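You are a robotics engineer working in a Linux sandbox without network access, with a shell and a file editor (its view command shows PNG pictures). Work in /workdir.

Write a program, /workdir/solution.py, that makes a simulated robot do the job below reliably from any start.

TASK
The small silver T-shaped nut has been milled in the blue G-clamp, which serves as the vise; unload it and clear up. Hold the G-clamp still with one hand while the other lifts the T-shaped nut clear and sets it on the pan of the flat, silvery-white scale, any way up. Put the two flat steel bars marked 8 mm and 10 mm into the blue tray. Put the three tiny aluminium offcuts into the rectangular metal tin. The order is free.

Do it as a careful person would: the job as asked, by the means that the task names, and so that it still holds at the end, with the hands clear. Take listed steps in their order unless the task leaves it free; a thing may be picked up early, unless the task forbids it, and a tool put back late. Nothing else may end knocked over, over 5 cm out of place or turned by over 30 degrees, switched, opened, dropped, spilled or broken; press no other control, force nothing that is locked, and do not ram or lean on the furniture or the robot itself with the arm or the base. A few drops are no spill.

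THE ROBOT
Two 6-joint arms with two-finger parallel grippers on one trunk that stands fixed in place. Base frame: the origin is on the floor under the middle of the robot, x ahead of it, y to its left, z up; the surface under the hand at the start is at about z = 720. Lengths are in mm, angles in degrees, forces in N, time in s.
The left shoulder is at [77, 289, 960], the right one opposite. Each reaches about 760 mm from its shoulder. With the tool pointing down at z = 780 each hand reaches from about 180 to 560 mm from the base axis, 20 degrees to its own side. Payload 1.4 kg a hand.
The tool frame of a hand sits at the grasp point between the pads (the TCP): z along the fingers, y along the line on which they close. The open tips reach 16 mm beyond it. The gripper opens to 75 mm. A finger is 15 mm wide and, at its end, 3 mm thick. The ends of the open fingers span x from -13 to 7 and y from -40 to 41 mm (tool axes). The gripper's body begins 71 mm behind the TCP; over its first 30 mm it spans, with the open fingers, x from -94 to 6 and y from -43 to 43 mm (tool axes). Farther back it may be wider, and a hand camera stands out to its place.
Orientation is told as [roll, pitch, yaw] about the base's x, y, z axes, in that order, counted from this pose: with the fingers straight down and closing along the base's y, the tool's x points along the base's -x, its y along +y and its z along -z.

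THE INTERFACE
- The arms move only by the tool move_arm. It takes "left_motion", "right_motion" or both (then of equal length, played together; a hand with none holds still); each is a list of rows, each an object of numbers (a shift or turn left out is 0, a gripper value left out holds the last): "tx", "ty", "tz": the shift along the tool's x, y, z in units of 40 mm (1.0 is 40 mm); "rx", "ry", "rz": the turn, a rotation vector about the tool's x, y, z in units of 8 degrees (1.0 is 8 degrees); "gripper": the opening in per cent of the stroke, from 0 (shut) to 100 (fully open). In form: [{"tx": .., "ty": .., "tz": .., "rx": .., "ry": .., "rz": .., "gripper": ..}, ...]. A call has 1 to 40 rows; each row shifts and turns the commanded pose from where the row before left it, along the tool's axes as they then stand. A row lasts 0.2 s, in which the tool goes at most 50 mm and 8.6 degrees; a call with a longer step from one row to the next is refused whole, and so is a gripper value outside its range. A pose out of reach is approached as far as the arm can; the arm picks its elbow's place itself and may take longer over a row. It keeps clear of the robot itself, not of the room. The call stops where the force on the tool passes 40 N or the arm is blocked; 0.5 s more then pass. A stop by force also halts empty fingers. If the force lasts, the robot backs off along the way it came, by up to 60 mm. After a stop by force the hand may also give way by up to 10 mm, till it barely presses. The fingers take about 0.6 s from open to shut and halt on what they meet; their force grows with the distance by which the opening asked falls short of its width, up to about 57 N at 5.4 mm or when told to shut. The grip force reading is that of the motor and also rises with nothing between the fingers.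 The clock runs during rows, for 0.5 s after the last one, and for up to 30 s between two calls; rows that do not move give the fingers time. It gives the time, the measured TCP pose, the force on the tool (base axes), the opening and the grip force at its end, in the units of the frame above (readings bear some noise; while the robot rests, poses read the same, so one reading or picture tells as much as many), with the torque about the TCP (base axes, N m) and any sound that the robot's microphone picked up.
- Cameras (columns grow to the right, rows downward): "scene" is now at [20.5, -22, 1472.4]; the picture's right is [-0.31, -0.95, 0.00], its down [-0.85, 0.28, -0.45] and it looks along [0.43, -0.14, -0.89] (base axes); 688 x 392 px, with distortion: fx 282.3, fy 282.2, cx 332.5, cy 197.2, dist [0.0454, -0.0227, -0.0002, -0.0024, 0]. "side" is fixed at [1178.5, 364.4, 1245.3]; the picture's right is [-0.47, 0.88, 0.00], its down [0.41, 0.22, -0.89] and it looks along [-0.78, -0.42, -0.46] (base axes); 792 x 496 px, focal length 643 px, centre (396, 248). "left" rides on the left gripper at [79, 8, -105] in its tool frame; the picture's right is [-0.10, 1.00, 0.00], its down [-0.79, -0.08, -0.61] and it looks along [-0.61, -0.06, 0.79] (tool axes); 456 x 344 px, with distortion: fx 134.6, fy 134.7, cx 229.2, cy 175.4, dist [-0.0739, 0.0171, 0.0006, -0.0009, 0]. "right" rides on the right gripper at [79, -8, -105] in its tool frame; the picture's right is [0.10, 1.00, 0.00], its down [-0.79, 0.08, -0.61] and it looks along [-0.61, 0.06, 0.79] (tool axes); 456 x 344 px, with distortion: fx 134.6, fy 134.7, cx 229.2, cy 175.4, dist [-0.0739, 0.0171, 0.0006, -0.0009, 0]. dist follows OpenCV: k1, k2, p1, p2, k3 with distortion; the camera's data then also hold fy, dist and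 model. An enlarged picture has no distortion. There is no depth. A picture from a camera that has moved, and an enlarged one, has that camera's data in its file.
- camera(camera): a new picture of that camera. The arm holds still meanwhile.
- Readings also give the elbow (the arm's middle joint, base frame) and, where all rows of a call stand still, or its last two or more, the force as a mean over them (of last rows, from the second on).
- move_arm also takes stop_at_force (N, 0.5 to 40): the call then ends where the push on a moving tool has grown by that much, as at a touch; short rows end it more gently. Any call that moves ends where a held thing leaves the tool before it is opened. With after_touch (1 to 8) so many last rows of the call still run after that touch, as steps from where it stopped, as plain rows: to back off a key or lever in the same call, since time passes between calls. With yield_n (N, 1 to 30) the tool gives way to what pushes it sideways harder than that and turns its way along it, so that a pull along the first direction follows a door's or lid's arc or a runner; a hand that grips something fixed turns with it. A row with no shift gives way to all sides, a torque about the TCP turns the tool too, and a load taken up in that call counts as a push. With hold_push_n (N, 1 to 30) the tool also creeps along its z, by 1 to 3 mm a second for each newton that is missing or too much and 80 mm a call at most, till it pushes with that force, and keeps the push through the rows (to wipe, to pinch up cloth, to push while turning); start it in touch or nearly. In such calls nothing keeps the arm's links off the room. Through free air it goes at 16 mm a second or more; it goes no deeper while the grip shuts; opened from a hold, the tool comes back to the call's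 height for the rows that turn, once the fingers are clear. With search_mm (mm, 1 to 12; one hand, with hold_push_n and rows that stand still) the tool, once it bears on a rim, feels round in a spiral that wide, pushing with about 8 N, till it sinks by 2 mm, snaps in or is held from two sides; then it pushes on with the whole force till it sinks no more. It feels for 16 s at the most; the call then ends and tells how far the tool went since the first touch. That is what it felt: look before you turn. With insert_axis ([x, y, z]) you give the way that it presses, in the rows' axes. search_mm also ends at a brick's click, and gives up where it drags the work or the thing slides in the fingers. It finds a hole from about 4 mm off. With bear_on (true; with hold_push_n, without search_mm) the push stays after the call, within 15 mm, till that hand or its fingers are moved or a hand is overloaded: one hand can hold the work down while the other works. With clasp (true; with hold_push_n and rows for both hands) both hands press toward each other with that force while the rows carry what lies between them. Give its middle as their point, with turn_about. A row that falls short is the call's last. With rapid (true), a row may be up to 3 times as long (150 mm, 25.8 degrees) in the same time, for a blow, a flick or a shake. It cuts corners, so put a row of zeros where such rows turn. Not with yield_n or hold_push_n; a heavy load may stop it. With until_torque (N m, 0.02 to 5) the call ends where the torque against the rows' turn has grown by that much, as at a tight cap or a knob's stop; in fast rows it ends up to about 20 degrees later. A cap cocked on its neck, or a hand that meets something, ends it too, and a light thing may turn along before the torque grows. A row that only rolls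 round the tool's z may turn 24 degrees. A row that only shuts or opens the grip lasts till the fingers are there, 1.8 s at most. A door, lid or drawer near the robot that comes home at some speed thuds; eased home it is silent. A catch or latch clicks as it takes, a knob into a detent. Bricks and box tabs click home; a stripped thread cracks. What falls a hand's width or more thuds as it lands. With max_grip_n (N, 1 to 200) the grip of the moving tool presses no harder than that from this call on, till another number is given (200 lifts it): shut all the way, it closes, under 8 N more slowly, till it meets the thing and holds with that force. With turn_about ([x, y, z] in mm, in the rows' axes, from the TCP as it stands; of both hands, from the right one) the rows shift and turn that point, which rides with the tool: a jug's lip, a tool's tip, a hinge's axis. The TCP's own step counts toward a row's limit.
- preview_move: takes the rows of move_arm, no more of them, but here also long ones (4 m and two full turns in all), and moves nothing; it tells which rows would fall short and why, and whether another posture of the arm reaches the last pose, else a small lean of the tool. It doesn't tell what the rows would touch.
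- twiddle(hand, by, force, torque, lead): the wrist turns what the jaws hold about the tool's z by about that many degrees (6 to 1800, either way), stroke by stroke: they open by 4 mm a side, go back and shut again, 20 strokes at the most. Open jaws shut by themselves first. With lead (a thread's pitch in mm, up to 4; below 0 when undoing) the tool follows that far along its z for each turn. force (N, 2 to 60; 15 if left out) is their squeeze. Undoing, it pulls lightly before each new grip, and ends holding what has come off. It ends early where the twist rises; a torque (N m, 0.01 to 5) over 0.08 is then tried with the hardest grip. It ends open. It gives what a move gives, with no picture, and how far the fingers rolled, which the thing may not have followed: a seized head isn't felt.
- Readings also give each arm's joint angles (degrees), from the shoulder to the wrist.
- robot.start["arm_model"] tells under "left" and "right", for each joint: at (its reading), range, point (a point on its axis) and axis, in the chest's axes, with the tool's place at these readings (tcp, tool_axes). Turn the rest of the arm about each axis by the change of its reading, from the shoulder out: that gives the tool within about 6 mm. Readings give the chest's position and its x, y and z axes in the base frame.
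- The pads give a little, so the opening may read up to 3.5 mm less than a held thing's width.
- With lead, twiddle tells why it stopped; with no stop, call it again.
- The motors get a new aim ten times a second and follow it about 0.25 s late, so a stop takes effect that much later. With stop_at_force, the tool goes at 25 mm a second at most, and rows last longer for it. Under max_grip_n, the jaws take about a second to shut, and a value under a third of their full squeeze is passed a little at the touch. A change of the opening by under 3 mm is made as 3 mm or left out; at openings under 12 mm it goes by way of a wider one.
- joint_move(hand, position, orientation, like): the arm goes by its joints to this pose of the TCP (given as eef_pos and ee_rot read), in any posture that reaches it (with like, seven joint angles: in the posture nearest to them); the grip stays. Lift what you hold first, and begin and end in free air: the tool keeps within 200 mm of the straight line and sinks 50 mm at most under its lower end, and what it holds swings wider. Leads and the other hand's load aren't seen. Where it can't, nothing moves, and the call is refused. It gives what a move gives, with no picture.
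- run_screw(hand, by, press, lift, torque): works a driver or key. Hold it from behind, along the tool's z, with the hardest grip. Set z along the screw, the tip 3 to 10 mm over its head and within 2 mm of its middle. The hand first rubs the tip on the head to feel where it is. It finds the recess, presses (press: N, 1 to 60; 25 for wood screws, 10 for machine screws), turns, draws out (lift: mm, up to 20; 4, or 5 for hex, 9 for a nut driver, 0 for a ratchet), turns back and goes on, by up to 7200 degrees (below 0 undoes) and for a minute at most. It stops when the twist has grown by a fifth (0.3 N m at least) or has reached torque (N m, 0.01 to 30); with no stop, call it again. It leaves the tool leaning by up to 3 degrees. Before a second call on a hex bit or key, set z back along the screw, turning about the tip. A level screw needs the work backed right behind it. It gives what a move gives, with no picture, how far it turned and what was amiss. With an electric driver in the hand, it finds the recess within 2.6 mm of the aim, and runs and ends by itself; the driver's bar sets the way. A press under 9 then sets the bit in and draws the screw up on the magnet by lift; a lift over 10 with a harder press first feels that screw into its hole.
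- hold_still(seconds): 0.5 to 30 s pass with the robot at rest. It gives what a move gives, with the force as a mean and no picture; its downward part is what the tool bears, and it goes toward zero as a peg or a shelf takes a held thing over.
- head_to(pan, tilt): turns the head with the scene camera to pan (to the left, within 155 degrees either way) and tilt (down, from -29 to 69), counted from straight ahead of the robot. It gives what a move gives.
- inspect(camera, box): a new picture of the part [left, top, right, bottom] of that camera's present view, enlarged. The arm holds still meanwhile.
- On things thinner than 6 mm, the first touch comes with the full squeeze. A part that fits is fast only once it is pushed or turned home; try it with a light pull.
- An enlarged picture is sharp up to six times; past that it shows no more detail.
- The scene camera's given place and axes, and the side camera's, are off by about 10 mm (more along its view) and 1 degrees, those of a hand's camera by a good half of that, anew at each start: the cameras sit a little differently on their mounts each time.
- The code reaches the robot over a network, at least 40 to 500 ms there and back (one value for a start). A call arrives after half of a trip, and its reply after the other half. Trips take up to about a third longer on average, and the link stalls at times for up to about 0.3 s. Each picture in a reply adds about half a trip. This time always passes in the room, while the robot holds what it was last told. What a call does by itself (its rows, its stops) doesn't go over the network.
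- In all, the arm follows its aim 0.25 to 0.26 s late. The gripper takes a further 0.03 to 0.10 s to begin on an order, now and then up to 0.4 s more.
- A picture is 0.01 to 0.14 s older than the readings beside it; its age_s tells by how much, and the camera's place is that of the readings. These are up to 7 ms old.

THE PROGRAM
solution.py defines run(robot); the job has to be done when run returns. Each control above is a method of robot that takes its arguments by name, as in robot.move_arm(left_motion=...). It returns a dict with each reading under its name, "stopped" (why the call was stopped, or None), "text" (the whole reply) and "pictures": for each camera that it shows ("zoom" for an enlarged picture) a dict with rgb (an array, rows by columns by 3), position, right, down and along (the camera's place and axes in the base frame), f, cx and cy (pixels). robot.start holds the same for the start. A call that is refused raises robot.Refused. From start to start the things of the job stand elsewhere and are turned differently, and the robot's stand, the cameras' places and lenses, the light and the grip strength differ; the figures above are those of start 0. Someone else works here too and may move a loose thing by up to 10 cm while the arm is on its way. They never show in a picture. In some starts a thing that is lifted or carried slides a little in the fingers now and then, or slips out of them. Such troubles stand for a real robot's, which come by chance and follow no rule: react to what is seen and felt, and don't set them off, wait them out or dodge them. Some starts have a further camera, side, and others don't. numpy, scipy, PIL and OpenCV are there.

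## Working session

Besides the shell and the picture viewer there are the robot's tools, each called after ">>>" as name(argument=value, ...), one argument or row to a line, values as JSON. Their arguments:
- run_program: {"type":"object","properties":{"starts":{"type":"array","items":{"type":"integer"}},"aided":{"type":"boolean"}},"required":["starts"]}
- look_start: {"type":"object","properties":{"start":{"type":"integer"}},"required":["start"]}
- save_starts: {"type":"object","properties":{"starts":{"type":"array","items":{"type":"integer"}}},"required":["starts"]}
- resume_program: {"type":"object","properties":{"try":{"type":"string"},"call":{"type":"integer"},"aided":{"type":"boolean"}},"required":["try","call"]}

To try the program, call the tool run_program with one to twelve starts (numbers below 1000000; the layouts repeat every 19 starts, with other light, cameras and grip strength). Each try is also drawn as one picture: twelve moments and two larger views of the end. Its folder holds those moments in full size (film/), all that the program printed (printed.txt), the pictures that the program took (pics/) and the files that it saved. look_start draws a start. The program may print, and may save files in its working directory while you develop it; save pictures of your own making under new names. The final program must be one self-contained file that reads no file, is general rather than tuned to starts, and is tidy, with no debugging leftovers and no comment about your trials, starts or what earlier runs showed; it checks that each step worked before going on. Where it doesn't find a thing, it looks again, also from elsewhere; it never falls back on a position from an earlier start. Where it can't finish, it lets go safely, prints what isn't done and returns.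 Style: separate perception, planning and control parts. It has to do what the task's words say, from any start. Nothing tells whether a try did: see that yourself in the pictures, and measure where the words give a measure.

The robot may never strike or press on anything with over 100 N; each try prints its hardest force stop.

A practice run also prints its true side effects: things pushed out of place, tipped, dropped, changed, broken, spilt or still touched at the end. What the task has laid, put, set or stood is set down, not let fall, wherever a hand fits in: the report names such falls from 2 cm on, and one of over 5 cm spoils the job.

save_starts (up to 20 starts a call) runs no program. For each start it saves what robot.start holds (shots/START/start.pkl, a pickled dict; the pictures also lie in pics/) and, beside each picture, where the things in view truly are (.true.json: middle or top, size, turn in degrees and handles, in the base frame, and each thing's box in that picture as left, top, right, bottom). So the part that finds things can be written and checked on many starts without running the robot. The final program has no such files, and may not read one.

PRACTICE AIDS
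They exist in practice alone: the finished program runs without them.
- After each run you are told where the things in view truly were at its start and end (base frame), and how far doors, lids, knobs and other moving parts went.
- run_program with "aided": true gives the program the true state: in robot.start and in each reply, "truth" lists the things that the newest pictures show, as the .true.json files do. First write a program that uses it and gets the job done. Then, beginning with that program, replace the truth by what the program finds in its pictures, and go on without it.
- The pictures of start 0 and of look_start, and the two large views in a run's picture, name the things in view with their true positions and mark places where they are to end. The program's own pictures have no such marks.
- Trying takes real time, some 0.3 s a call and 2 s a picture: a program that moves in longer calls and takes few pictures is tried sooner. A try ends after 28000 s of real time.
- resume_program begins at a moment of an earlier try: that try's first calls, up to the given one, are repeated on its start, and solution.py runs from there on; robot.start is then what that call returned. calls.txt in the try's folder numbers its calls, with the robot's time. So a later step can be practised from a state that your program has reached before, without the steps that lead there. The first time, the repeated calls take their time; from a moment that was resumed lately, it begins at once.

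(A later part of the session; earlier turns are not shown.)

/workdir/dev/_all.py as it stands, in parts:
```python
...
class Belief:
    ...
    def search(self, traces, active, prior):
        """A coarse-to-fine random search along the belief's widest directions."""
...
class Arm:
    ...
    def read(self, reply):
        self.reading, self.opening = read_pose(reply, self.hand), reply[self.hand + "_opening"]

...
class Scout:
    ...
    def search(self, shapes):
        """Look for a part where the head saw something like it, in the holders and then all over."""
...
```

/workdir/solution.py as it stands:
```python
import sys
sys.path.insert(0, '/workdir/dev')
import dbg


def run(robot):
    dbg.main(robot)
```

```bash
cd /workdir && cat src/a_geometry.py
```

```text
"""Unload the G-clamp and clear up the bench.

The file has five parts:

  Geometry and models  poses, the arms' kinematics and the shapes of the hand and the parts
  Perception           finds the parts by their edges and learns the errors of cameras and arms
  Planning             chooses grasps, places to set down, viewpoints and routes
  Control              turns poses into the robot's calls
  The job              looks, takes, carries, sets down and checks, and recovers from setbacks

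Lengths are in mm and angles in radians unless a name says otherwise; a pose is a 4 x 4
matrix in the base frame.
"""

import itertools
from collections import Counter, namedtuple
from functools import partial

import cv2
import numpy as np
from numpy import degrees, radians
from numpy.linalg import inv as inverse
from scipy.spatial import cKDTree
from scipy.spatial.transform import Rotation

# ======================================================================================
# Geometry and models
# ======================================================================================

BENCH = 720.0
HANDS = ("left", "right")
X, Y, Z = np.eye(3)
DOWN = np.diag([-1.0, 1.0, -1.0])


def unit(v):
    return v / np.maximum(np.linalg.norm(v, axis=-1, keepdims=True), 1e-9)


def rot(vector):
    """The matrix of a rotation vector, or of each of many."""
    vector = np.asarray(vector, float)
    return Rotation.from_rotvec(vector.reshape(-1, 3)).as_matrix().reshape(*vector.shape, 3)


def about(axis, angle):
    return rot(np.multiply.outer(angle, axis))


def rotvec(matrix):
    return Rotation.from_matrix(matrix).as_rotvec()


def vectors(*parts):
    """Vectors from their components, each of which is a number or an array."""
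    return np.stack(np.broadcast_arrays(*parts), -1)


def pose(position=(0, 0, 0), axes=np.eye(3)):
    result = np.zeros(np.broadcast_shapes(np.shape(position)[:-1], axes.shape[:-2]) + (4, 4))
    result[..., :3, :3], result[..., :3, 3], result[..., 3, 3] = axes, position, 1
    return result


def twist(six):
    """The pose of a shift and a rotation vector."""
    return pose(six[:3], rot(six[3:]))


def apply(frame, points):
    """A point or a list of points, taken from one frame (or from each of many) to the base."""
    origin = frame[..., None, :3, 3] if np.ndim(points) > 1 else frame[..., :3, 3]
    return np.asarray(points, float) @ frame[..., :3, :3].swapaxes(-1, -2) + origin


def raised(frame, height):
    return pose(frame[..., :3, 3] + np.multiply.outer(height, Z), frame[..., :3, :3])


def blend(start, end, share):
    """The pose at a share of the straight way from one pose to another."""
    step = np.multiply.outer(share, end[:3, 3] - start[:3, 3])
    return pose(start[:3, 3] + step, start[:3, :3] @ about(rotvec(start[:3, :3].T @ end[:3, :3]), share))


def apart(first, second):
    """The distance and the angle between two poses."""
    cosine = (np.trace(first[:3, :3].T @ second[:3, :3]) - 1) / 2
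    return np.linalg.norm(first[:3, 3] - second[:3, 3]), np.arccos(np.clip(cosine, -1, 1))


def place_of(frame):
    """The x, y and yaw of a pose."""
    return np.array([frame[0, 3], frame[1, 3], np.arctan2(frame[1, 0], frame[0, 0])])


def wrap(angle):
    return (angle + np.pi) % (2 * np.pi) - np.pi


def attitude(heading, lean=0.0, roll=0.0):
    """Tool axes: the fingers slant towards the heading by lean and to its left by roll."""
    return about(Z, heading) @ about(X, roll) @ about(-Y, lean) @ DOWN


class Kinematics:
    """One arm. Its joints are azimuth, shoulder, elbow, wrist pitch, wrist yaw and roll."""

    OFFSETS = np.array([[0, 0, 0], [20, 0, 0], [0, 0, 264], [-60, 0, 245], [0, 0, 74], [0, 0, 0]], float)
    AXES = np.array([Z, Y, Y, Y, -X, Z])
    TCP = np.array([44.0, 0.0, 166.3])
    LOW = radians([-140, -85, 30, -85, -80, -114])
    HIGH = radians([140, 114, 170, 85, 80, 114])

    def __init__(self, chest, hand):
        self.side = 1 if hand == "left" else -1
        self.root = np.add(chest, [60, 300 * self.side, 0])
        self.parking = self.forward(radians([90 * self.side, 5, 95, 80, 0, 0]))

    def links(self, joints):
        """The pose of each link at its joint, and of the tool."""
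        steps = pose(self.OFFSETS, rot(np.asarray(joints)[..., None] * self.AXES))
        frames = [pose(self.root)]
        for index in range(6):
            frames.append(frames[-1] @ steps[..., index, :, :])
        return frames[1:] + [frames[-1] @ pose(self.TCP)]

    def forward(self, joints):
        return self.links(joints)[-1]

    def solve(self, tool):
        """The joint angles for a tool pose, and by how far the arm falls short of it with its elbow still bent."""
        x, y, z = np.moveaxis(apply(tool, -self.TCP) - self.root, -1, 0)
        azimuth = np.arctan2(y, x)
        local = about(-Z, azimuth) @ tool[..., :3, :3]
        pitch = np.arctan2(local[..., 0, 2], local[..., 2, 2])
        out = np.hypot(x, y) - self.OFFSETS[1, 0] - self.OFFSETS[4, 2] * np.sin(pitch)
        up = z - self.OFFSETS[4, 2] * np.cos(pitch)
        upper, fore, span = self.OFFSETS[2, 2], np.linalg.norm(self.OFFSETS[3]), np.hypot(out, up)
        straight = np.arctan2(-self.OFFSETS[3, 0], self.OFFSETS[3, 2])
        longest = abs(upper + fore * np.exp(1j * (self.LOW[2] - straight)))
        bend = np.arccos(np.maximum((np.minimum(span, longest) ** 2 - upper ** 2 - fore ** 2) / (2 * upper * fore), -1))
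        shoulder = np.arctan2(out, up) - np.arctan2(fore * np.sin(bend), upper + fore * np.cos(bend))
        elbow = bend + straight
        yaw, roll = np.arcsin(np.clip(local[..., 1, 2], -1, 1)), np.arctan2(local[..., 1, 0], local[..., 1, 1])
        return vectors(azimuth, shoulder, elbow, wrap(pitch - shoulder - elbow), yaw, roll), span - longest

    def margin(self, tool):
        """How far the joints stay from their limits at a pose; below zero where it is out of reach."""
        joints, short = self.solve(tool)
        return np.minimum(joints - self.LOW, self.HIGH - joints).min(-1) - np.maximum(short, 0) / 100


def cuboid(xs, ys, zs):
    """All points that have one of these xs, ys and zs."""
    return np.array(list(itertools.product(xs, ys, zs)), float)


def finger_points(sections, front):
    """Points on both faces of one finger, whose pad lies in the plane y = 0."""
    points = []
    for z in (16, 12, 8, 4, 0, -5, -10, -16, -23, -31, -40, -50, -62):
        rear, thick = (np.interp(-z, -sections[:, 0], sections[:, k]) for k in (1, 2))
        points += itertools.product(np.linspace(rear, front, 4 if z > 0 else 6), (0, thick), (z,))
    return np.array(points)


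class Gripper:
    """The hand's shape in its tool frame."""

    STROKE = 75.0
    FRONT = 7.0
    # Sections of a finger from the tip on: z, its rear x and its thickness.
    SECTIONS = np.array([[16, -5, 3], [0, -19, 5.5], [-10, -28, 7], [-20, -38, 11], [-30, -48, 15],
                         [-40, -62, 19], [-50, -94, 26], [-66, -94, 28]], float)
    FINGER = finger_points(SECTIONS, FRONT)
    PAD = np.array([(x, 0, z) for x in np.arange(-40, 7.1, 1.0) for z in np.arange(-24, 16.1, 1.0)
                    if x > -5 - 0.87 * (16 - z)])
    CASING = [cuboid((-96, 8), (-43, 43), (-85, -60)), cuboid((-94, -15), (-27, 27), (-140, -85))]
    # Balls (x, y, z, radius) that cover the carriage, the motor, the camera and its stalk.
    BALLS = np.array([(x, y, -74, 17) for x in (-82, -56, -31, -6) for y in (-29, 0, 29)]
                     + [(-44, 0, z, 32) for z in (-105, -135, -166)]
                     + [(x, 0, -121, 9) for x in (5, 25, 45, 62)] + [(87, y, -119, 16) for y in (-8, 8)], float)

    @classmethod
    def fingers(cls, opening):
        """Points on both fingers, for one opening or for each of many."""
        one = cls.FINGER + np.multiply.outer(np.divide(opening, 2), Y)[..., None, :]
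        return np.concatenate([one, one * [1, -1, 1]], -2)

    @classmethod
    def hulls(cls, opening):
        """The hand as convex pieces, each given by its corners."""
        pieces = list(cls.CASING)
        for side in (-1, 1):
            rings = [cuboid((rear, cls.FRONT), (side * opening / 2, side * (opening / 2 + thick)), (z,))
                     for z, rear, thick in cls.SECTIONS]
            pieces += [np.concatenate(pair) for pair in zip(rings, rings[1:])]
        return pieces


# A solid block, or with a wall an open box; corner is the radius of its upright edges.
Block = namedtuple("Block", "length width height corner wall", defaults=(0.0, 0.0))
# A lying rod of oval section: radius is half its width, and rise half its height.
Rod = namedtuple("Rod", "start end radius rise")
# Points along a part's edges, each with its direction, its faces' normals, its rod's radii and its line's number.
Edges = namedtuple("Edges", "point tangent faces radius line")
# The level rectangle of a holder on which parts may lie.
Floor = namedtuple("Floor", "height middle size")


def rounded_rectangle(length, width, corner, z, centre=(0, 0)):
    """The straight pieces of an outline, anticlockwise, as pairs of end points."""
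    arc = np.linspace(0, np.pi / 2, 4 if corner else 1)
    points = []
    for quarter, (sx, sy) in enumerate([(1, 1), (-1, 1), (-1, -1), (1, -1)]):
        for angle in arc + quarter * np.pi / 2:
            points.append([centre[0] + sx * (length / 2 - corner) + corner * np.cos(angle),
                           centre[1] + sy * (width / 2 - corner) + corner * np.sin(angle), z])
    points = np.array(points)
    return [(a, b) for a, b in zip(points, np.roll(points, -1, 0)) if np.linalg.norm(b - a) > 0.5]


def outward(start, end):
    return unit(np.cross(end - start, Z))


def top_lines(*outline, **where):
    return [(a, b, Z, Z) for a, b in rounded_rectangle(*outline, **where)]


def prism_lines(length, profile):
    """The creases of a prism along x with an anticlockwise (y, z) profile, each with its faces' normals."""
    corners, back = np.insert(np.array(profile, float), 0, length / 2, 1), length * X
    ahead = np.roll(corners, -1, 0)
    faces = unit(np.cross(ahead - corners, X))
    lines = []
    for a, b, face, before in zip(corners, ahead, faces, np.roll(faces, 1, 0)):
        lines += [(a, b, face, X), (a - back, b - back, face, -X), (a, a - back, face, before)]
    return lines


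def sample_edges(lines, rods, spacing):
    """Points along creases and along both outlines of round rods."""
    strands = [(a, b, (first, second), np.zeros(3)) for a, b, first, second in lines]
    for rod in rods:
        radius = np.array([rod.radius, rod.radius, rod.rise])
        strands += [(rod.start, rod.end, (Z, Z), radius), (rod.end, rod.start, (Z, Z), radius)]
    rows = []
    for index, (a, b, faces, radius) in enumerate(strands):
        count = max(1, round(np.linalg.norm(b - a) / spacing))
        rows += [(a + (b - a) * (k + 0.5) / count, unit(b - a), faces, radius, index) for k in range(count)]
    return Edges(*map(np.array, zip(*rows)))


class Shape:
    """A kind of part in its own frame, whose origin lies in the middle of its foot.

    Its sizes may differ from the nominal ones by about slack. The outline serves to find it, the lines
    and rods to align it with pictures, and the blocks and rods to keep clear of it. Its edges are rounded
    by about blur, it looks the same after a turn by period, its top is plain for blank from the rim, and
    lettering holds points along a text that it may bear.
    """

    def __init__(self, name, size, slack, outline, lines=(), blocks=(), rods=(), rest=pose(), floor=None,
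                 blur=0.35, period=np.pi, blank=0, lettering=()):
        self.name, self.size, self.slack = name, np.array(size, float), np.array(slack, float)
        self.size_range = self.size - 2 * self.slack, self.size + 2 * self.slack
        self.blocks, self.rods, self.rest, self.floor = blocks, rods, rest, floor
        self.blur, self.period, self.blank, self.lettering = blur, period, blank, np.reshape(lettering, (-1, 3))
        self.radius = np.hypot(*size[:2]) / 2
        self.large = self.radius > 50
        self.spacing = 5.0 if self.large else 2.5
        self.edges = sample_edges(lines, rods, self.spacing)
        self.outline = sample_edges(outline, (), 1.5 * self.spacing)

    def distance(self, points):
        """The signed distance of points from the part."""
        points, result = apply(inverse(self.rest), points), np.full(points.shape[:-1], np.inf)
        for block in self.blocks:
            over = np.abs(points[..., :2]) - [block.length / 2 - block.corner, block.width / 2 - block.corner]
            flat = np.linalg.norm(np.maximum(over, 0), axis=-1) + np.minimum(over.max(-1), 0) - block.corner
            if block.wall:
                flat = np.abs(flat + block.wall / 2) - block.wall / 2
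            result = np.minimum(result, self.joined(flat, np.abs(points[..., 2] - block.height / 2) - block.height / 2))
        for rod in self.rods:
            half, offset = (rod.end - rod.start) / 2, points - (rod.start + rod.end) / 2
            along = offset @ unit(half)
            across = (offset - along[..., None] * unit(half)) * [1, 1, rod.radius / rod.rise]
            radial = np.linalg.norm(across, axis=-1) - rod.radius
            result = np.minimum(result, self.joined(radial, np.abs(along) - np.linalg.norm(half)))
        return result

    @staticmethod
    def joined(first, second):
        """The signed distance from a body, given those from its bounds in two square directions."""
        return np.hypot(np.maximum(first, 0), np.maximum(second, 0)) + np.minimum(np.maximum(first, second), 0)


def block_shape(name, size, slack, **looks):
    length, width, height = size
    lines = prism_lines(length, [(-width / 2, 0), (width / 2, 0), (width / 2, height), (-width / 2, height)])
    return Shape(name, size, slack, top_lines(length, width, 0, height), lines, [Block(*size)], **looks)


def box_shape(name, size, corner, inset, dip):
    """An open box whose visible rim lies a little inside and below its nominal size."""
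    length, width, height = size
    rim = top_lines(length - inset, width - inset, corner, height - dip)
    foot = [(a, b, outward(a, b), outward(a, b)) for a, b in rounded_rectangle(length - 1, width - 1, corner, 2.0)]
    return Shape(name, size, (0.7, 0.7, 0.5), rim, rim + foot, [Block(*size, corner, 3.5)],
                 floor=Floor(4.0, (0, 0), size[:2]), blur=0.6)


def nut_shape(turn):
    """The nut, come to rest after a turn from upright."""
    half = [(11, 0), (11, 9), (6.25, 9), (6.25, 18)]
    lines = prism_lines(26, half + [(-y, z) for y, z in half[::-1]]) + top_lines(11, 11, 5.5, 18)
    lines += [(a, b, -Z, -Z) for a, b in rounded_rectangle(11, 11, 5.5, 0)]
    corners = np.array([line[0] for line in lines]) @ turn.T
    low, size = corners.min(0), np.ptp(corners, axis=0)
    rest = pose(-low - size * [0.5, 0.5, 0], turn)
    lines = [(apply(rest, a), apply(rest, b), turn @ first, turn @ second) for a, b, first, second in lines]
    top = [(a, b, *faces) for a, b, *faces in lines if min(a[2], b[2]) > size[2] - 8 and abs(unit(b - a)[2]) < 0.7]
    return Shape("nut", size, (0.2, 0.2, 0.2), top, lines, [Block(26, 22, 9), Block(26, 12.5, 18)], rest=rest,
                 period=np.pi if abs(turn[2, 2]) > 0.99 else 2 * np.pi, blank=1)


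def scale_shape():
    """The scale with its display and its button, which lie outside its pan."""
    top = top_lines(170, 220, 22, 15.4) + top_lines(60, 24, 0, 16.5, centre=(0, -88))
    lines = top + top_lines(18.6, 18.6, 9.3, 19.5, centre=(55, -87))
    return Shape("scale", (170, 220, 18), (0.7, 0.7, 0.5), top, lines, [Block(170, 220, 18, 22)],
                 floor=Floor(18.0, (0, 18), (146, 140)), blur=0.7, period=2 * np.pi)


def clamp_centre_line():
    """The middle of the clamp's frame, from the screw's boss round to the anvil."""
    arc = np.linspace(0, np.pi / 2, 5)
    near = [(-9.5 - 28 * np.cos(a), 11 + 28 * np.sin(a), 10) for a in arc]
    far = [(58.5 + 28 * np.sin(a), 11 + 28 * np.cos(a), 10) for a in arc]
    return np.array([(-38.5, -12, 13.5)] + near + far + [(85, -19, 14)])


def clamp_shape():
    """The clamp on its side: its frame with a raised rib, and its screw with the tommy bar."""

    def on_screw(start, end, radius):
        return Rod(np.array([start, *SCREW_AXIS]), np.array([end, *SCREW_AXIS]), radius, radius)

    line = clamp_centre_line()
    frame = [Rod(a, b, 10.7, 8) for a, b in zip(line, line[1:])]
    rib = [Rod(rod.start + 8.3 * Z, rod.end + 8.3 * Z, 2.0, 2.0) for rod in frame]
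    screw = [on_screw(-50.5, -27, 11.5), on_screw(71.5, 84.5, 10.5), on_screw(-27, 11, 5.8),
             on_screw(-84, -50.5, 5.8), on_screw(17, 21.5, 10.7),
             Rod(np.array([-94.5, -50, 19.5]), np.array([-94.5, 11, 13]), 3.3, 3.3)]
    outline = []
    for rod, side in itertools.product(frame + screw[2:4], (-1, 1)):
        shift = side * rod.radius * outward(rod.start, rod.end)
        outline.append((*[np.append((end + shift)[:2], 12.0) for end in (rod.start, rod.end)], Z, Z))
    return Shape("clamp", (194, 99, 27), (0.7, 0.5, 0.7), outline, rods=frame + rib + screw,
                 blur=0.8, period=2 * np.pi)


def fingertips_shape():
    """The outline of the open fingers' ends as the hand's camera sees it."""
    lines, half = [], Gripper.STROKE / 2
    for side in (-1, 1):
        outer = [(7, side * (half + thick), z) for z, thick in [(-22, 11.8), (-10.5, 7.1), (16, 2.7)]]
        chain = np.array(outer + [(x, side * half, z) for x, z in [(7, 16), (-4.5, 16), (-18.5, 0)]])
        lines += [(a, b, X, X) for a, b in zip(chain, chain[1:])]
    return Shape("fingertips", (1, 1, 1), (0, 0, 0), lines, lines, blur=0.25)


SCREW_AXIS = (-21.0, 15.3)
TRAY = box_shape("tray", (160, 110, 30), 8, 0.0, 1.3)
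TIN = box_shape("tin", (150, 100, 50), 8, 1.1, 0.9)
SCALE, CLAMP, FINGERTIPS = scale_shape(), clamp_shape(), fingertips_shape()

# Each small part in every way in which it can come to rest, the usual one first.
OFFCUT = (block_shape("offcut", (23.5, 19.5, 12), (2.5, 1.5, 0.3), blank=15),
          block_shape("offcut", (21.5, 12, 21.5), (3, 0.3, 3), blank=15))
BAR = (block_shape("bar", (70, 35, 9), (0.4, 0.4, 0.7), blank=8, lettering=vectors(np.arange(-16, 17, 4), 0, 9)),
       block_shape("bar", (70, 9, 35), (0.4, 0.7, 0.4), blank=8))
NUT = tuple(map(nut_shape, rot(radians([0 * X, -90 * X, -118 * X, 180 * X, 90 * Y]))))

# Where each kind of part belongs: the spots in its holder, and how far it may be set off them.
Goal = namedtuple("Goal", "shapes count holder spots leeway")
GOALS = (Goal(OFFCUT, 3, TIN, ((-42, 0), (0, 0), (42, 0)), (14, 18)),
         Goal(BAR, 2, TRAY, ((-36, 0), (36, 0)), (16, 16)),
         Goal(NUT, 1, SCALE, ((0, 18),), (44, 41)))
```

```bash
cd /workdir && cat src/b_view.py src/c_belief.py; cat dev/sum.sh
```

```text
# ======================================================================================
# Perception
# ======================================================================================

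# Edges are sorted into this many directions.
BINS = 12
# The step by which slopes are worked out.
NUDGE = 1e-5


def direction_bin(tangent):
    return np.round(np.arctan2(tangent[..., 1], tangent[..., 0]) / np.pi * BINS).astype(int) % BINS


def sample(image, points):
    """Bilinear values of an image at a list of (column, row) points."""
    points = np.asarray(points, np.float32).reshape(-1, 2)
    padded = np.pad(points, ((0, 1024 - len(points) % 1024), (0, 0))).reshape(-1, 1024, 2)
    values = cv2.remap(image, padded, None, cv2.INTER_LINEAR, borderMode=cv2.BORDER_REPLICATE)
    return values.reshape(-1, *image.shape[2:])[:len(points)]


def find_edgels(rgb):
    """The sharp edges of a picture: sub-pixel points, their tangents and their strengths."""
    level = np.sqrt(rgb.astype(np.float32) + 15)
    smooth = cv2.GaussianBlur(level, (0, 0), 0.9)
    gx, gy = (cv2.Scharr(smooth, cv2.CV_32F, dx, 1 - dx) / 32 for dx in (1, 0))
    xx, xy, yy = (gx * gx).mean(2), (gx * gy).mean(2), (gy * gy).mean(2)
    angle = 0.5 * np.arctan2(2 * xy, xx - yy)
    strength = np.sqrt((xx + yy + np.hypot(xx - yy, 2 * xy)) / 2)
    grain = max(np.percentile(strength[(rgb.max(2) < 250)], 35), 0.008)
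    scaled = np.minimum(strength / grain * 50, 30000)
    dx, dy = ((scaled * part(angle)).astype(np.int16) for part in (np.cos, np.sin))
    rows, columns = np.nonzero(cv2.Canny(dx, dy, 50 * 2.8, 50 * 5.5, L2gradient=True)[2:-2, 2:-2])
    rows, columns = rows + 2, columns + 2
    points = np.stack([columns, rows], 1).astype(float)
    normal = np.stack([np.cos(angle[rows, columns]), np.sin(angle[rows, columns])], 1)
    far_back, back, peak, ahead, far_ahead = (sample(strength, points + k * normal) for k in (-4, -1, 0, 1, 4))
    offset = np.clip(0.5 * (back - ahead) / np.minimum(back - 2 * peak + ahead, -1e-6), -0.7, 0.7)
    sharp = peak - np.minimum(far_back, far_ahead) > np.maximum(0.5 * peak, 2 * grain)
    return (points + offset[:, None] * normal)[sharp], (normal[:, ::-1] * [1, -1])[sharp], peak[sharp]


def distance_maps(points, tangents, shape):
    """For each direction, the distance of every cell from the nearest edgel that runs that way."""
    cells = np.round(points).astype(int)
    inside = (cells >= 0).all(1) & (cells < shape[::-1]).all(1)
    maps = []
    for angle in np.arange(BINS) * np.pi / BINS:
        chosen = inside & (np.abs(tangents @ [np.cos(angle), np.sin(angle)]) > np.cos(radians(13)))
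        blank = np.ones(shape, np.uint8)
        blank[cells[chosen, 1], cells[chosen, 0]] = 0
        maps.append(np.minimum(cv2.distanceTransform(blank, cv2.DIST_L2, 5), 1e3))
    return np.array(maps)


class View:
    """One picture with its lens, the camera pose given with it, and its edges."""

    DIRECTION_WEIGHT = 4.0

    def __init__(self, picture, camera):
        self.camera, self.rgb = camera, picture["rgb"]
        axes = np.array([picture["right"], picture["down"], picture["along"]]).T
        self.given = pose(picture["position"], Rotation.from_matrix(axes).as_matrix())
        self.focal = np.array([picture["f"], picture.get("fy", picture["f"])])
        self.centre = np.array([picture["cx"], picture["cy"]])
        self.distortion = np.array(picture.get("dist", np.zeros(5)), float)
        self.size = np.array(self.rgb.shape[1::-1])
        self.blocked = np.zeros(self.rgb.shape[:2], np.uint8)
        self.points, self.tangents, self.strengths = find_edgels(self.rgb)
        self.tree = cKDTree(self.keys(self.points, self.tangents))
        self.maps = None

    def keys(self, points, tangents):
        """Coordinates in which edgels are near each other only if they also run the same way."""
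        doubled = np.stack([tangents[:, 0] ** 2 - tangents[:, 1] ** 2, 2 * tangents[:, 0] * tangents[:, 1]], 1)
        return np.hstack([points, self.DIRECTION_WEIGHT * doubled])

    def pixels(self, points):
        """Where points given in the camera's frame appear."""
        flat = points[..., :2] / np.maximum(points[..., 2:], 1.0)
        if not self.distortion.any():
            return flat * self.focal + self.centre
        x, y = flat[..., 0], flat[..., 1]
        k1, k2, p1, p2, k3 = self.distortion
        r2 = np.minimum(x * x + y * y, 4.5 if k2 > 0 else 2.2)
        radial = 1 + r2 * (k1 + r2 * (k2 + r2 * k3))
        bent_x = x * radial + 2 * p1 * x * y + p2 * (r2 + 2 * x * x)
        bent_y = y * radial + 2 * p2 * x * y + p1 * (r2 + 2 * y * y)
        return vectors(bent_x, bent_y) * self.focal + self.centre

    def rays(self, pixels):
        """The directions of pixels in the camera's frame."""
        rays = np.column_stack([(pixels - self.centre) / self.focal, np.ones(len(pixels))])
        for _ in range(8 if self.distortion.any() else 0):
            rays[:, :2] += (pixels - self.pixels(rays)) / self.focal
        return rays

    def shows(self, points):
        """Which points, given in the camera's frame, lie in the picture and clear of the robot."""
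        pixels = self.pixels(points)
        inside = (points[:, 2] > 15) & (pixels > 3).all(1) & (pixels < self.size - 4).all(1)
        cells = np.clip(pixels, 0, self.size - 1).astype(int)
        return inside & (self.blocked[cells[:, 1], cells[:, 0]] == 0)

    def box(self, centre, zoom):
        """The part of the picture round a pixel that gives this enlargement."""
        half = self.size / zoom / 2
        centre = np.clip(centre, half, self.size - half)
        return [int(round(value)) for value in (*(centre - half), *(centre + half))]

    def block(self, hulls):
        """Mark convex bodies, given in the camera's frame, as hiding what lies behind them."""
        for corners in hulls:
            corners = corners[corners[:, 2] > 5]
            if len(corners) > 2:
                pixels = np.clip(self.pixels(corners), -2e4, 2e4).astype(np.int32)
                cv2.fillConvexPoly(self.blocked, cv2.convexHull(pixels), 1)
        reach = 2 * round(1.5 + self.focal[0] / 90) + 1
        self.blocked = cv2.dilate(self.blocked, cv2.getStructuringElement(cv2.MORPH_ELLIPSE, (reach, reach)))

    def unblocked(self):
        """Which edgels do not belong to the robot."""
        return self.blocked[tuple(np.round(self.points[:, ::-1]).astype(int).T)] == 0

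    def map_edgels(self, chosen=slice(None)):
        self.maps = distance_maps(self.points[chosen], self.tangents[chosen], self.rgb.shape[:2])

    def edge_distance(self, pixels, bins):
        """How far each pixel is from the nearest edgel that runs in its direction bin."""
        if self.maps is None:
            self.map_edgels()
        cells = np.clip(np.round(pixels), 0, self.size - 1).astype(np.int32)
        return self.maps[bins, cells[..., 1], cells[..., 0]]

    def nearest_edges(self, pixels, tangents):
        """For each model point: the offset of the nearest like edgel across the edge, and its distance."""
        if not len(self.points):
            return np.zeros(len(pixels)), np.full(len(pixels), 1e3)
        _, index = self.tree.query(self.keys(pixels, tangents))
        gap = self.points[index] - pixels
        across = gap[:, 0] * tangents[:, 1] - gap[:, 1] * tangents[:, 0]
        along = np.maximum(np.abs((gap * tangents).sum(1)) - 1, 0)
        parallel = np.abs((self.tangents[index] * tangents).sum(1)) > np.cos(radians(22))
        return across, np.where(parallel, np.hypot(across, along), 1e3)


def resting_pose(place, prop, level, height):
    """The frame of a part (or of each of many) that is raised and tilted about its middle."""
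    axes = about(Z, place[..., 2])
    if prop.any():
        axes = axes @ rot(prop[..., [1, 2, 0]] * [1, 1, 0])
    middle = vectors(place[..., 0], place[..., 1], level + prop[..., 0] + height / 2)
    return pose(middle - axes[..., 2] * height / 2, axes)


class Thing:
    """A part that has been found.

    Its share of the belief is its place (x, y, yaw), its three sizes, and how it is propped up: the
    rise of its middle and its tilts about its own x and y, which stay zero for a part that lies flat.
    """

    def __init__(self, shape, slot, level=BENCH):
        self.shape, self.slot, self.level, self.stowed = shape, slot, level, False
        self.place, self.sizes, self.prop = np.split(slot, 3)

    def frame(self, mean):
        return resting_pose(mean[self.place], mean[self.prop], self.level, mean[self.sizes[2]])

    def stretch(self, mean):
        return mean[self.sizes] / self.shape.size

    def points(self, mean, local):
        return apply(self.frame(mean), local * self.stretch(mean))

    def distance(self, mean, points, within):
        """The signed distance of points from the part, capped at within."""
        local = apply(inverse(self.frame(mean)), points) / self.stretch(mean)
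        near = (np.abs(local) < self.shape.size * [0.5, 0.5, 1] + within + 2).all(-1)
        result = np.full(points.shape[:-1], float(within))
        result[near] = np.minimum(self.shape.distance(local[near]), within)
        return result

    def outside(self, mean, spots):
        """How far points on the bench lie outside the rectangle that the part covers."""
        x, y, yaw = mean[self.place]
        return self.beyond_rim(mean, (spots[..., :2] - (x, y)) @ about(Z, yaw)[:2, :2])

    def beyond_rim(self, mean, local):
        over = np.abs(local) - mean[self.sizes[:2]] / 2
        return Shape.joined(over[..., 0], over[..., 1])


class Trace:
    """The model edges that one view should show, and where they fall in it."""

    def __init__(self, view, things, occluders, mean, locate):
        self.view, self.things, self.locate = view, things, locate
        camera = locate(mean, view)
        self.seen, self.local, columns = [], [], []
        for index, thing in enumerate(things):
            edges = thing.shape.edges
            sight = unit(apply(inverse(thing.frame(mean)), camera[:3, 3]) - edges.point)
            side = edges.radius * unit(np.cross(edges.tangent, sight))
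            local = edges.point + edges.radius * unit(side)
            seen = np.einsum("nfk,nk->nf", edges.faces, sight).max(1) > 0.08
            seen &= view.shows(apply(inverse(camera), thing.points(mean, local)))
            seen[seen] = ~self.hidden(thing, thing.points(mean, local[seen]), camera[:3, 3], occluders, mean)
            self.seen.append(seen)
            self.local.append(local[seen])
            here, ahead = (apply(inverse(camera), thing.points(mean, local[seen] + k * edges.tangent[seen]))
                           for k in (0, 1))
            step = view.pixels(ahead) - view.pixels(here)
            columns.append((np.full(len(step), index), 1000 * index + edges.line[seen], unit(step),
                            np.minimum(np.linalg.norm(step, axis=1) * thing.shape.spacing / 3, 1),
                            thing.shape.blur * view.focal[0] / np.linalg.norm(here, axis=1),
                            np.abs(edges.tangent[seen]).argmax(1)))
        self.owner, self.line, self.tangent, self.share, self.blur, self.axis = map(np.concatenate, zip(*columns))

    @staticmethod
    def hidden(owner, points, eye, occluders, mean):
        """Which points of a part have a part between them and the eye; its rounded edges lie a little inside it."""
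        steps = np.arange(1, 120, 2.0)
        path = points[:, None] + unit(eye - points)[:, None] * steps[:, None]
        low = (path[..., 2] < BENCH + 55) & (np.linalg.norm(path - eye, axis=-1) > 10)
        inside = np.zeros(low.shape, bool)
        for thing in occluders:
            tested = low & (steps > 2) if thing is owner else low
            inside[tested] |= thing.distance(mean, path[tested], 0) < -0.9
        return inside.any(1)

    def pixels(self, mean):
        points = np.concatenate([thing.points(mean, local) for thing, local in zip(self.things, self.local)])
        return self.view.pixels(apply(inverse(self.locate(mean, self.view)), points))

    def slopes(self, mean, active):
        """How the edge points move in the picture with each active entry of the belief."""
        base, nudges = self.pixels(mean), NUDGE * np.eye(len(mean))[active]
        return np.stack([(self.pixels(mean + nudge) - base) / NUDGE for nudge in nudges], -1)

    def measure(self, mean, slack):
        """Offsets across the edges, their weights, and how surely each edge point was found."""
        across, distance = self.view.nearest_edges(self.pixels(mean), self.tangent)
        tolerance = np.hypot(0.9, self.blur)
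        trust = self.share * np.exp(-0.5 * (distance / np.maximum(tolerance, slack)) ** 2)
        alike = np.bincount(self.line, trust)[self.line]
        variance = 0.5 + slack ** 2 + alike * (0.04 + 0.5 * self.blur ** 2)
        return across, trust / variance, self.share * (distance < 1.5 * tolerance)

    def unexplained(self, mean):
        """Which of the view's edgels lie off all model edges."""
        if not len(self.owner):
            return np.ones(len(self.view.points), bool)
        pixels = self.pixels(mean)
        distance, index = cKDTree(pixels).query(self.view.points, 3)
        index = np.minimum(index, len(pixels) - 1)
        across = np.abs(((self.view.points[:, None] - pixels[index]) * self.tangent[index, ::-1] * [1, -1]).sum(-1))
        return ~((across < 2 + 3 * self.blur[index]) & (distance < 3 + 6 * self.blur[index])).any(1)


# A corrected belief with, for each part, the share of its edges that was found and how much of them was in view.
Fit = namedtuple("Fit", "mean covariance support extent")


class Belief:
    """A Gaussian belief over the poses of the parts and the errors of the cameras and arms."""

    def __init__(self):
        self.mean, self.covariance = np.zeros(0), np.zeros((0, 0))
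        self.random = np.random.default_rng(0)

    def add(self, mean, deviation):
        """Append independent entries and return their slot: the indices at which they stand."""
        slot = len(self.mean) + np.arange(len(deviation))
        self.mean = np.append(self.mean, np.zeros(len(slot)))
        self.covariance = np.pad(self.covariance, (0, len(slot)))
        self.reset(slot, mean, deviation)
        return slot

    def tie(self, slot, value, sources):
        """Make new entries share the errors of the older ones from which they were worked out."""
        mixing = np.eye(len(self.mean))
        changes = [value(self.mean + nudge) - value(self.mean) for nudge in NUDGE * mixing[sources]]
        mixing[np.ix_(slot, sources)] = np.transpose(changes) / NUDGE
        self.covariance = mixing @ self.covariance @ mixing.T

    def truncate(self, size):
        self.mean, self.covariance = self.mean[:size], self.covariance[:size, :size]

    def fade(self, slot, kept, deviation):
        """Let part of what is known of a wandering error lapse."""
        self.mean[slot] *= kept
        self.covariance[slot] *= kept
        self.covariance[:, slot] *= kept
        self.loosen(slot, np.sqrt(1 - kept ** 2) * deviation)

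    def reset(self, slot, mean, deviation):
        self.mean[slot] = mean
        self.covariance[slot] = self.covariance[:, slot] = 0
        self.loosen(slot, deviation)

    def loosen(self, slot, deviation):
        self.covariance[slot, slot] += np.square(deviation)

    def pin(self, slot):
        """Learn that some entries are exactly zero."""
        gain = self.covariance[:, slot] @ inverse(self.covariance[np.ix_(slot, slot)])
        self.mean, self.covariance = self.mean - gain @ self.mean[slot], self.covariance - gain @ self.covariance[slot]
        self.reset(slot, 0, 0)

    def adopt(self, fit):
        self.mean, self.covariance = fit.mean, fit.covariance

    def fit(self, views, things, occluders, locate, camera_slots, search=True):
        """Align the things' edges with the pictures; the belief itself stays as it is."""
        active = np.concatenate([camera_slots] + [thing.slot for thing in things]).astype(int)
        active = active[self.covariance[active, active] > 0]
        prior, mean = self.covariance[np.ix_(active, active)], self.mean.copy()
        traces = [Trace(view, things, occluders, mean, locate) for view in views if things]
        if search and sum(len(trace.owner) for trace in traces):
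            mean[active] += self.search(traces, active, prior)
            traces = [Trace(view, things, occluders, mean, locate) for view in views]
        traces = [trace for trace in traces if len(trace.owner)]
        if not traces:
            return Fit(mean, self.covariance, dict.fromkeys(things, 0.0), dict.fromkeys(things, 0.0))
        normal = np.concatenate([trace.tangent[:, ::-1] * [1, -1] for trace in traces])
        slopes = np.einsum("nk,nkm->nm", normal, np.concatenate([trace.slopes(mean, active) for trace in traces]))
        for slack in (3.0, 2.5, 2.0, 1.5, 1.0, 0.5, 0.0, 0.0):
            across, weight, found = map(np.concatenate, zip(*[trace.measure(mean, slack) for trace in traces]))
            information = slopes.T @ (slopes * weight[:, None])
            pull = slopes.T @ (weight * across) + information @ (mean - self.mean)[active]
            gain = self.covariance[:, active] @ inverse(np.eye(len(active)) + information @ prior)
            mean = self.mean + gain @ pull
            for thing in things:
                mean[thing.sizes] = np.clip(mean[thing.sizes], *thing.shape.size_range)
        covariance = self.covariance - gain @ information @ self.covariance[active]
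        owner, share = (np.concatenate([getattr(trace, name) for trace in traces]) for name in ("owner", "share"))
        extent = np.bincount(owner, share, len(things))
        support = np.bincount(owner, found, len(things)) / np.maximum(extent, 1e-6)
        return Fit(mean, (covariance + covariance.T) / 2, dict(zip(things, support)), dict(zip(things, extent)))

    def search(self, traces, active, prior):
        """A coarse-to-fine random search along the belief's widest directions."""
        values, axes = np.linalg.eigh(prior)
        root = axes * np.sqrt(np.maximum(values, 0))
        stride = 1 + sum(len(trace.owner) for trace in traces) // 400
        traces = [trace for trace in traces if len(trace.owner)]
        motions = [trace.slopes(self.mean, active)[::stride] @ root for trace in traces]
        stacked = np.concatenate(motions).reshape(-1, len(active))
        _, spread, modes = np.linalg.svd(stacked / np.sqrt(len(stacked) / 2), full_matrices=False)
        modes, spread = modes[spread > 0.7], spread[spread > 0.7]
        if not len(spread):
            return np.zeros(len(active))
        motions = [(motion @ modes.T).astype(np.float32) for motion in motions]
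        pixels = [trace.pixels(self.mean)[::stride] for trace in traces]
        count = int(np.clip(150 * spread[0], 400, 4000))
        trials = self.random.normal(0, 1.2, (count, len(spread)))
        trials[0] = 0
        for reach in np.geomspace(max(spread[0] / 4, 2.5), 1.3, 4 + int(spread[0] > 8) * 3):
            score = -0.5 * np.square(trials).sum(1)
            for trace, base, motion in zip(traces, pixels, motions):
                moved = base + (trials @ motion.reshape(-1, len(spread)).T).reshape(len(trials), -1, 2)
                distance = trace.view.edge_distance(moved, direction_bin(trace.tangent[::stride]))
                score += 0.6 * np.exp(-0.5 * np.square(distance / reach)) @ trace.share[::stride]
            best = trials[np.argsort(-score)[:count // 25]]
            jitter = self.random.normal(0, np.minimum(0.5, 0.6 * reach / spread), (14 * len(best), len(spread)))
            trials = np.concatenate([best, np.repeat(best, 14, 0) + jitter])
        return root @ modes.T @ trials[0]
for f in "$@"; do echo "== $f"; grep "DATA\|PRINT\|TAKE\|verify\|DRAG\|fallen s\|END\|Error" $f/dbg.txt | awk '/DATA/{n=1} n' | grep -v "test drop\|Done:" | sed "s/'//g; s/centre: //; s/foot_top_z: //; s/PRINT Setback: //; s/^\[\([0-9]*\) [0-9]*s\]/\1/" | cut -c1-110; done
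```

```bash
cd /workdir && cat dev/dbg.py | head -150; grep -h "TAKE" runs/027_start3011/dbg.txt | head
```

```text
"""Development wrapper: logs calls, draws overlays, compares with truth."""
from lib import *
import lib, traceback, builtins
G=lib.__dict__
S=dict(t=0,truth={},n=0,job=None)
def log(*a):
    with open('dbg.txt','a') as f: builtins.print('[%d %.0fs]'%(S['n'],S['t']),*a,file=f)
def slim(r):
    r=dict(r)
    if r.get('pictures'): r['pictures']={c:dict(p,rgb=cv2.imencode('.png',p['rgb'])[1] if 0 else None) for c,p in r['pictures'].items()}
    return r
class Rec2:
    def __init__(s,robot):
        s.r=robot;s.start=robot.start;s.Refused=robot.Refused;s.log=[('start',{},robot.start)];s.note(robot.start)
    def note(s,r):
        S['t']=r.get('time_s',S['t']);S['last']=r
        if r.get('truth'):
            T=r['truth'];S['truth']=T
    def __getattr__(s,n):
        def f(**k):
            try: r=getattr(s.r,n)(**k)
            except s.Refused as e:
                log('REFUSED',n,e);raise
            S['n']+=1;s.note(r);s.log.append((n,k,slim(r)))
            if r.get('stopped'): log('STOPPED',n,r['stopped'])
            for line in r['text'].split('\n'):
                if any(w in line.lower() for w in ('sound','heard','microphone','left the','fell','short')): log('TEXT',n,line[:200])
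            return r
        return f
def truths():
    T=S['truth'];out=[]
    if isinstance(T,dict): T=[t for v in T.values() for t in (v if isinstance(v,list) else [v])]
    for t in T:
        if isinstance(t,dict) and t.get('name') in SH and 'centre' in t: out.append(t)
    return out
def err(W,th):
    f=W.frame(th);c=[t for t in truths() if SH[t['name']].name==th.shape.name]
    if not c: return ''
    t=min(c,key=lambda t:np.linalg.norm(np.array(t['centre'][:2])-f[:2,3]));_,m=truth_state(t);d=W.belief.mean[th.slot[:6]]-m
    if np.hypot(*d[:2])>120: return ''
    per=np.pi/2 if th.shape in OFFCUT else th.shape.period
    return '(%.1f %.1f %.0f°)'%(d[0],d[1],degrees((d[2]+per/2)%per-per/2))
def wrapm(cls,name,before=None,after=None):
    old=getattr(cls,name)
    def new(s,*a,**k):
        if before: before(s,*a,**k)
        r=old(s,*a,**k)
        if after: after(s,r,*a,**k)
        return r
    setattr(cls,name,new)
def ob(W,fit,views,*a,**k):
    cv2.imwrite('ob_%03d.jpg'%S['n'],mont([overlay(v,W.things,W.belief.mean,W.locate,1.5) if W.things else v.rgb for v in views],3),[1,85])
    log('observe',views[0].camera,' '.join('%s %.2f/%d%s'%(t.shape.name,fit.support[t],fit.extent[t],err(W,t)) for t in fit.support if fit.extent[t]>3))
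wrapm(World,'observe',after=ob)
def rest(t):
    return ''.join('#%d'%g.index(t.shape) for g in (OFFCUT,NUT,BAR) if t.shape in g and g.index(t.shape))+('' if t.level==BENCH else '@%d'%(t.level-BENCH))
def ad(W,r,views,cands,wanted,least):
    if cands: log('admit',views[0].camera,cands[0].thing.shape.name,'want',wanted,'cands',' '.join('%.2f%s'%(c.likeness,rest(c.thing)) for c in cands[:wanted+3]),'->',' '.join('%s%s%s'%(W.belief.mean[t.slot[:2]].round(),rest(t),err(W,t)) for t in r))
    if views[0].camera!='scene': cv2.imwrite('ad_%03d.jpg'%S['n'],mont([overlay(v,W.things,W.belief.mean,W.locate,1.5) if W.things else v.rgb for v in views],3),[1,85])
wrapm(World,'admit',after=ad)
wrapm(World,'calibrate_mount',after=lambda W,r,v:log('tips',v.camera,r))
wrapm(World,'shows_elsewhere',after=lambda W,r,v,t:log('elsewhere',t.shape.name,r))
wrapm(Hand,'withdraw',before=lambda H:H.parked or log(' park',H.name))
wrapm(Planner,'retreat',after=lambda P,r,h,*a:r is None or log('GIVE WAY',h,r[:3,3].round()))
wrapm(Scout,'verify',after=lambda S_,r,t,*a:log('verify',t.shape.name,rest(t),r,err(S_.world,t),'rise %.0f tilt %.0f'%(S_.world.rise(t),degrees(np.hypot(*S_.world.belief.mean[t.prop[1:]])))))
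wrapm(World,'find_fallen',before=lambda W,s,sh,p:log('fallen search',sh[0].name))
wrapm(Hand,'drag',before=lambda H,t,s:log('DRAG',H.name,t[:3,3].round(),s.round()))
def gr(A,r,o,*a,**k): log('grip',A.hand,'%.0f -> %.1f'%(o,A.opening),'force',S['last'].get(A.hand+'_grasp_force'))
wrapm(Arm,'grip',after=gr)
def st(H,r,goal,*a,**k):
    T=H.tool();log('  step',H.name,'to',goal[:3,3].round(1),'err',(T[:3,3]-goal[:3,3]).round(1),'ang %.1f'%degrees(apart(T,goal)[1]),'open %.1f'%H.arm.opening)
wrapm(Hand,'step',after=st)
def tv(H,r,goal,*a,**k):
    T=H.tool();log(' travel',H.name,'to',goal[:3,3].round(1),'err',(T[:3,3]-goal[:3,3]).round(1),'open %.1f'%H.arm.opening)
wrapm(Hand,'travel',after=tv)
def desc(W,g):
    T=W.frame(g.thing)@g.local;K=W.models[g.hand].kinematics;y=g.local[:3,1];sk=degrees(wrap(4*np.arctan2(y[1],y[0]))/4)
    return '%s %s c%.1f l%d r%d s%d m%d o%d w%d'%(g.thing.shape.name,g.hand,g.cost,degrees(np.arcsin(T[2,0])),degrees(np.arcsin(T[2,1])),sk,degrees(K.margin(T)),g.opening,g.width)
wrapm(Job,'take',before=lambda J,h,g,*a,**k:log('TAKE',desc(J.world,g)))
wrapm(Job,'set_down',before=lambda J,h,d,*a,**k:log('SET',d.thing.shape.name,'c%.1f'%d.cost,(d.local@inverse(h.grasp.held))[:3,3].round()))
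def att(J,action,*a):
    try:
        action(*a);return True
    except Exception as e:
        pr('Setback: %s.'%e)
        if not isinstance(e,Trouble): log(traceback.format_exc())
        return False
Job.attempt=att
def pr(*a): log('PRINT',*a);builtins.print(*a)
G['print']=pr
def main(robot,keep=True):
    R=Rec2(robot);t0=time.time()
    try: G['run'](R)
    except BaseException:
        log(traceback.format_exc());builtins.print(traceback.format_exc()[-900:])
    import resource;log('END cpu %.0f real %.0f mem %d'%(time.process_time(),time.time()-t0,resource.getrusage(0).ru_maxrss/1000))
    if keep: pickle.dump(R.log,open('log.pkl','wb'))
def probe(H,grasp):
    if grasp.thing.shape is CLAMP: return
    A=H.arm;goal=H.planner.tool(grasp);f0=S['last'][H.name+'_wrist_force'][2];c0=A.command;out=[]
    for k in range(1,9):
        A.send(A.rows_to(raised(A.command,-1.5))+[{'tz':0.0}]);f=S['last'][H.name+'_wrist_force'][2]
        out.append('%.1f/%.0f'%(lowest(H.tool(),A.opening)-grasp.thing.level,f-f0))
        if f-f0>7: break
    log('PROBE',grasp.thing.shape.name,H.name,'lean %d'%degrees(grasp.lean),goal[:2,3].round(),' '.join(out))
    H.step(raised(goal,6));H.descend(goal,[0],7)
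if os.path.exists('/workdir/dev/PROBE'): wrapm(Hand,'pinch',before=probe)
if os.path.exists('/workdir/dev/DROP'): exec(open('/workdir/dev/drop.py').read())
[44 70s] TAKE offcut left c0.0 l-17 r0 s0 m52 o45 w21
[64 100s] TAKE offcut left c0.0 l-19 r0 s0 m45 o49 w25
[84 136s] TAKE offcut left c0.0 l-19 r0 s0 m11 o43 w19
[104 166s] TAKE bar left c0.1 l-21 r0 s0 m62 o58 w35
[127 210s] TAKE bar right c4.3 l-41 r-2 s-12 m14 o61 w34
[156 253s] TAKE bar right c16.9 l-43 r-5 s-31 m14 o75 w34
[192 304s] TAKE bar right c2.5 l-42 r-1 s-8 m18 o61 w34
[226 387s] TAKE clamp left c20.8 l-46 r19 s-10 m32 o42 w21
[236 407s] TAKE nut right c6.2 l-34 r10 s9 m15 o49 w22
[261 455s] TAKE bar right c0.9 l-41 r0 s0 m16 o58 w34
```

```bash
cd /workdir && cat > /tmp/sk.py <<'E'
import glob,re
rows=[]
for f in sorted(glob.glob('runs/0[12]*/dbg.txt')):
    if int(f[5:8])<18: continue
    L=open(f).read().split('\n')
    idx=[i for i,l in enumerate(L) if ' TAKE ' in l]
    for a,b in zip(idx,idx[1:]+[len(L)]):
        m=re.search(r'TAKE (\w+) (\w+) c([\d.]+) l(-?\d+) r(-?\d+) s(-?\d+) m(-?\d+) o(\d+) w(\d+)',L[a])
        if not m: continue
        seg='\n'.join(L[a:b])
        sb=re.search(r'Setback: (.*)',seg)
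        rows.append((m[1],float(m[3]),int(m[4]),int(m[5]),int(m[6]),sb[1] if sb else '',f[5:19]))
import collections
for kind in ('offcut','bar','nut','clamp'):
    for lo,hi in ((0,10),(10,20),(20,28),(28,50)):
        R=[r for r in rows if r[0]==kind and lo<=abs(r[4])<hi]
        print(kind,lo,hi,len(R),dict(collections.Counter(r[5][:32] for r in R if r[5])))
for r in rows:
    if abs(r[4])>=24 and r[0]!='clamp': print(r)
E
python3 /tmp/sk.py
```

```text
offcut 0 10 166 {'the left arm stopped in row 3 (l': 1, 'the offcut is not where it was.': 1, 'test drop.': 6}
offcut 10 20 1 {}
offcut 20 28 2 {}
offcut 28 50 2 {}
bar 0 10 145 {'the right arm stopped in row 6 (': 4, 'the bar is not where it was.': 18, 'the left arm stopped in row 8 (l': 1, 'the right hand missed the bar.': 1, 'the right arm stopped in row 5 (': 1, 'the left hand missed the bar.': 1, 'test drop.': 29, 'the right hand met something on ': 1, 'the right arm stopped in row 7 (': 2, 'the tray is not where it was.': 1}
bar 10 20 16 {'the bar is not where it was.': 4, 'the left hand missed the bar.': 1, 'test drop.': 1}
bar 20 28 2 {'the bar is not where it was.': 1}
bar 28 50 1 {'the right hand missed the bar.': 1}
nut 0 10 65 {'the right arm stopped in row 7 (': 4, 'the left arm fell short.': 1, 'the nut is not where it was.': 1, 'test drop.': 15, 'the right hand met something on ': 3, 'the right arm stopped in row 6 (': 2}
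nut 10 20 6 {'test drop.': 3}
nut 20 28 8 {'the left arm fell short.': 1, 'the left arm stopped in row 5 (l': 1}
nut 28 50 2 {'the right hand missed the nut.': 1}
clamp 0 10 38 {'the left hand met something on i': 7}
clamp 10 20 15 {}
clamp 20 28 0 {}
clamp 28 50 35 {}
('offcut', 19.6, 51, -10, -28, '', '019_start2001/')
('nut', 10.3, 25, -3, -26, '', '019_start2007/')
('offcut', 9.1, 50, -2, -30, '', '020_start2016/')
('offcut', 19.7, 51, 9, 27, '', '021_start2020/')
('offcut', 16.2, 51, -10, -27, '', '022_start2039/')
('bar', 26.5, 22, -4, 25, 'the bar is not where it was.', '023_start2024/')
('nut', 15.0, -24, 6, -35, '', '024_start2034/')
('bar', 16.9, -43, -5, -31, 'the right hand missed the bar.', '027_start3011/')
('nut', 15.0, -26, -3, -34, 'the right hand missed the nut.', '027_start3017/')
```

```bash
cd /workdir && rm -rf src_v5 && cp -r src src_v5 && cat src/*.py > solution.py && cp solution.py dev/sol_v3.py && python3 -c "import solution; print('ok')" && (python3 -m pyflakes solution.py 2>&1 | head; true) && grep -n "open(\|pickle\|truth\|import " solution.py; awk 'length>120' solution.py | wc -l
```

```text
ok
python3.13: No module named pyflakes
15:import itertools
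16:from collections import Counter, namedtuple
17:from functools import partial
19:import cv2
20:import numpy as np
21:from numpy import degrees, radians
22:from numpy.linalg import inv as inverse
23:from scipy.spatial import cKDTree
24:from scipy.spatial.transform import Rotation
0
```

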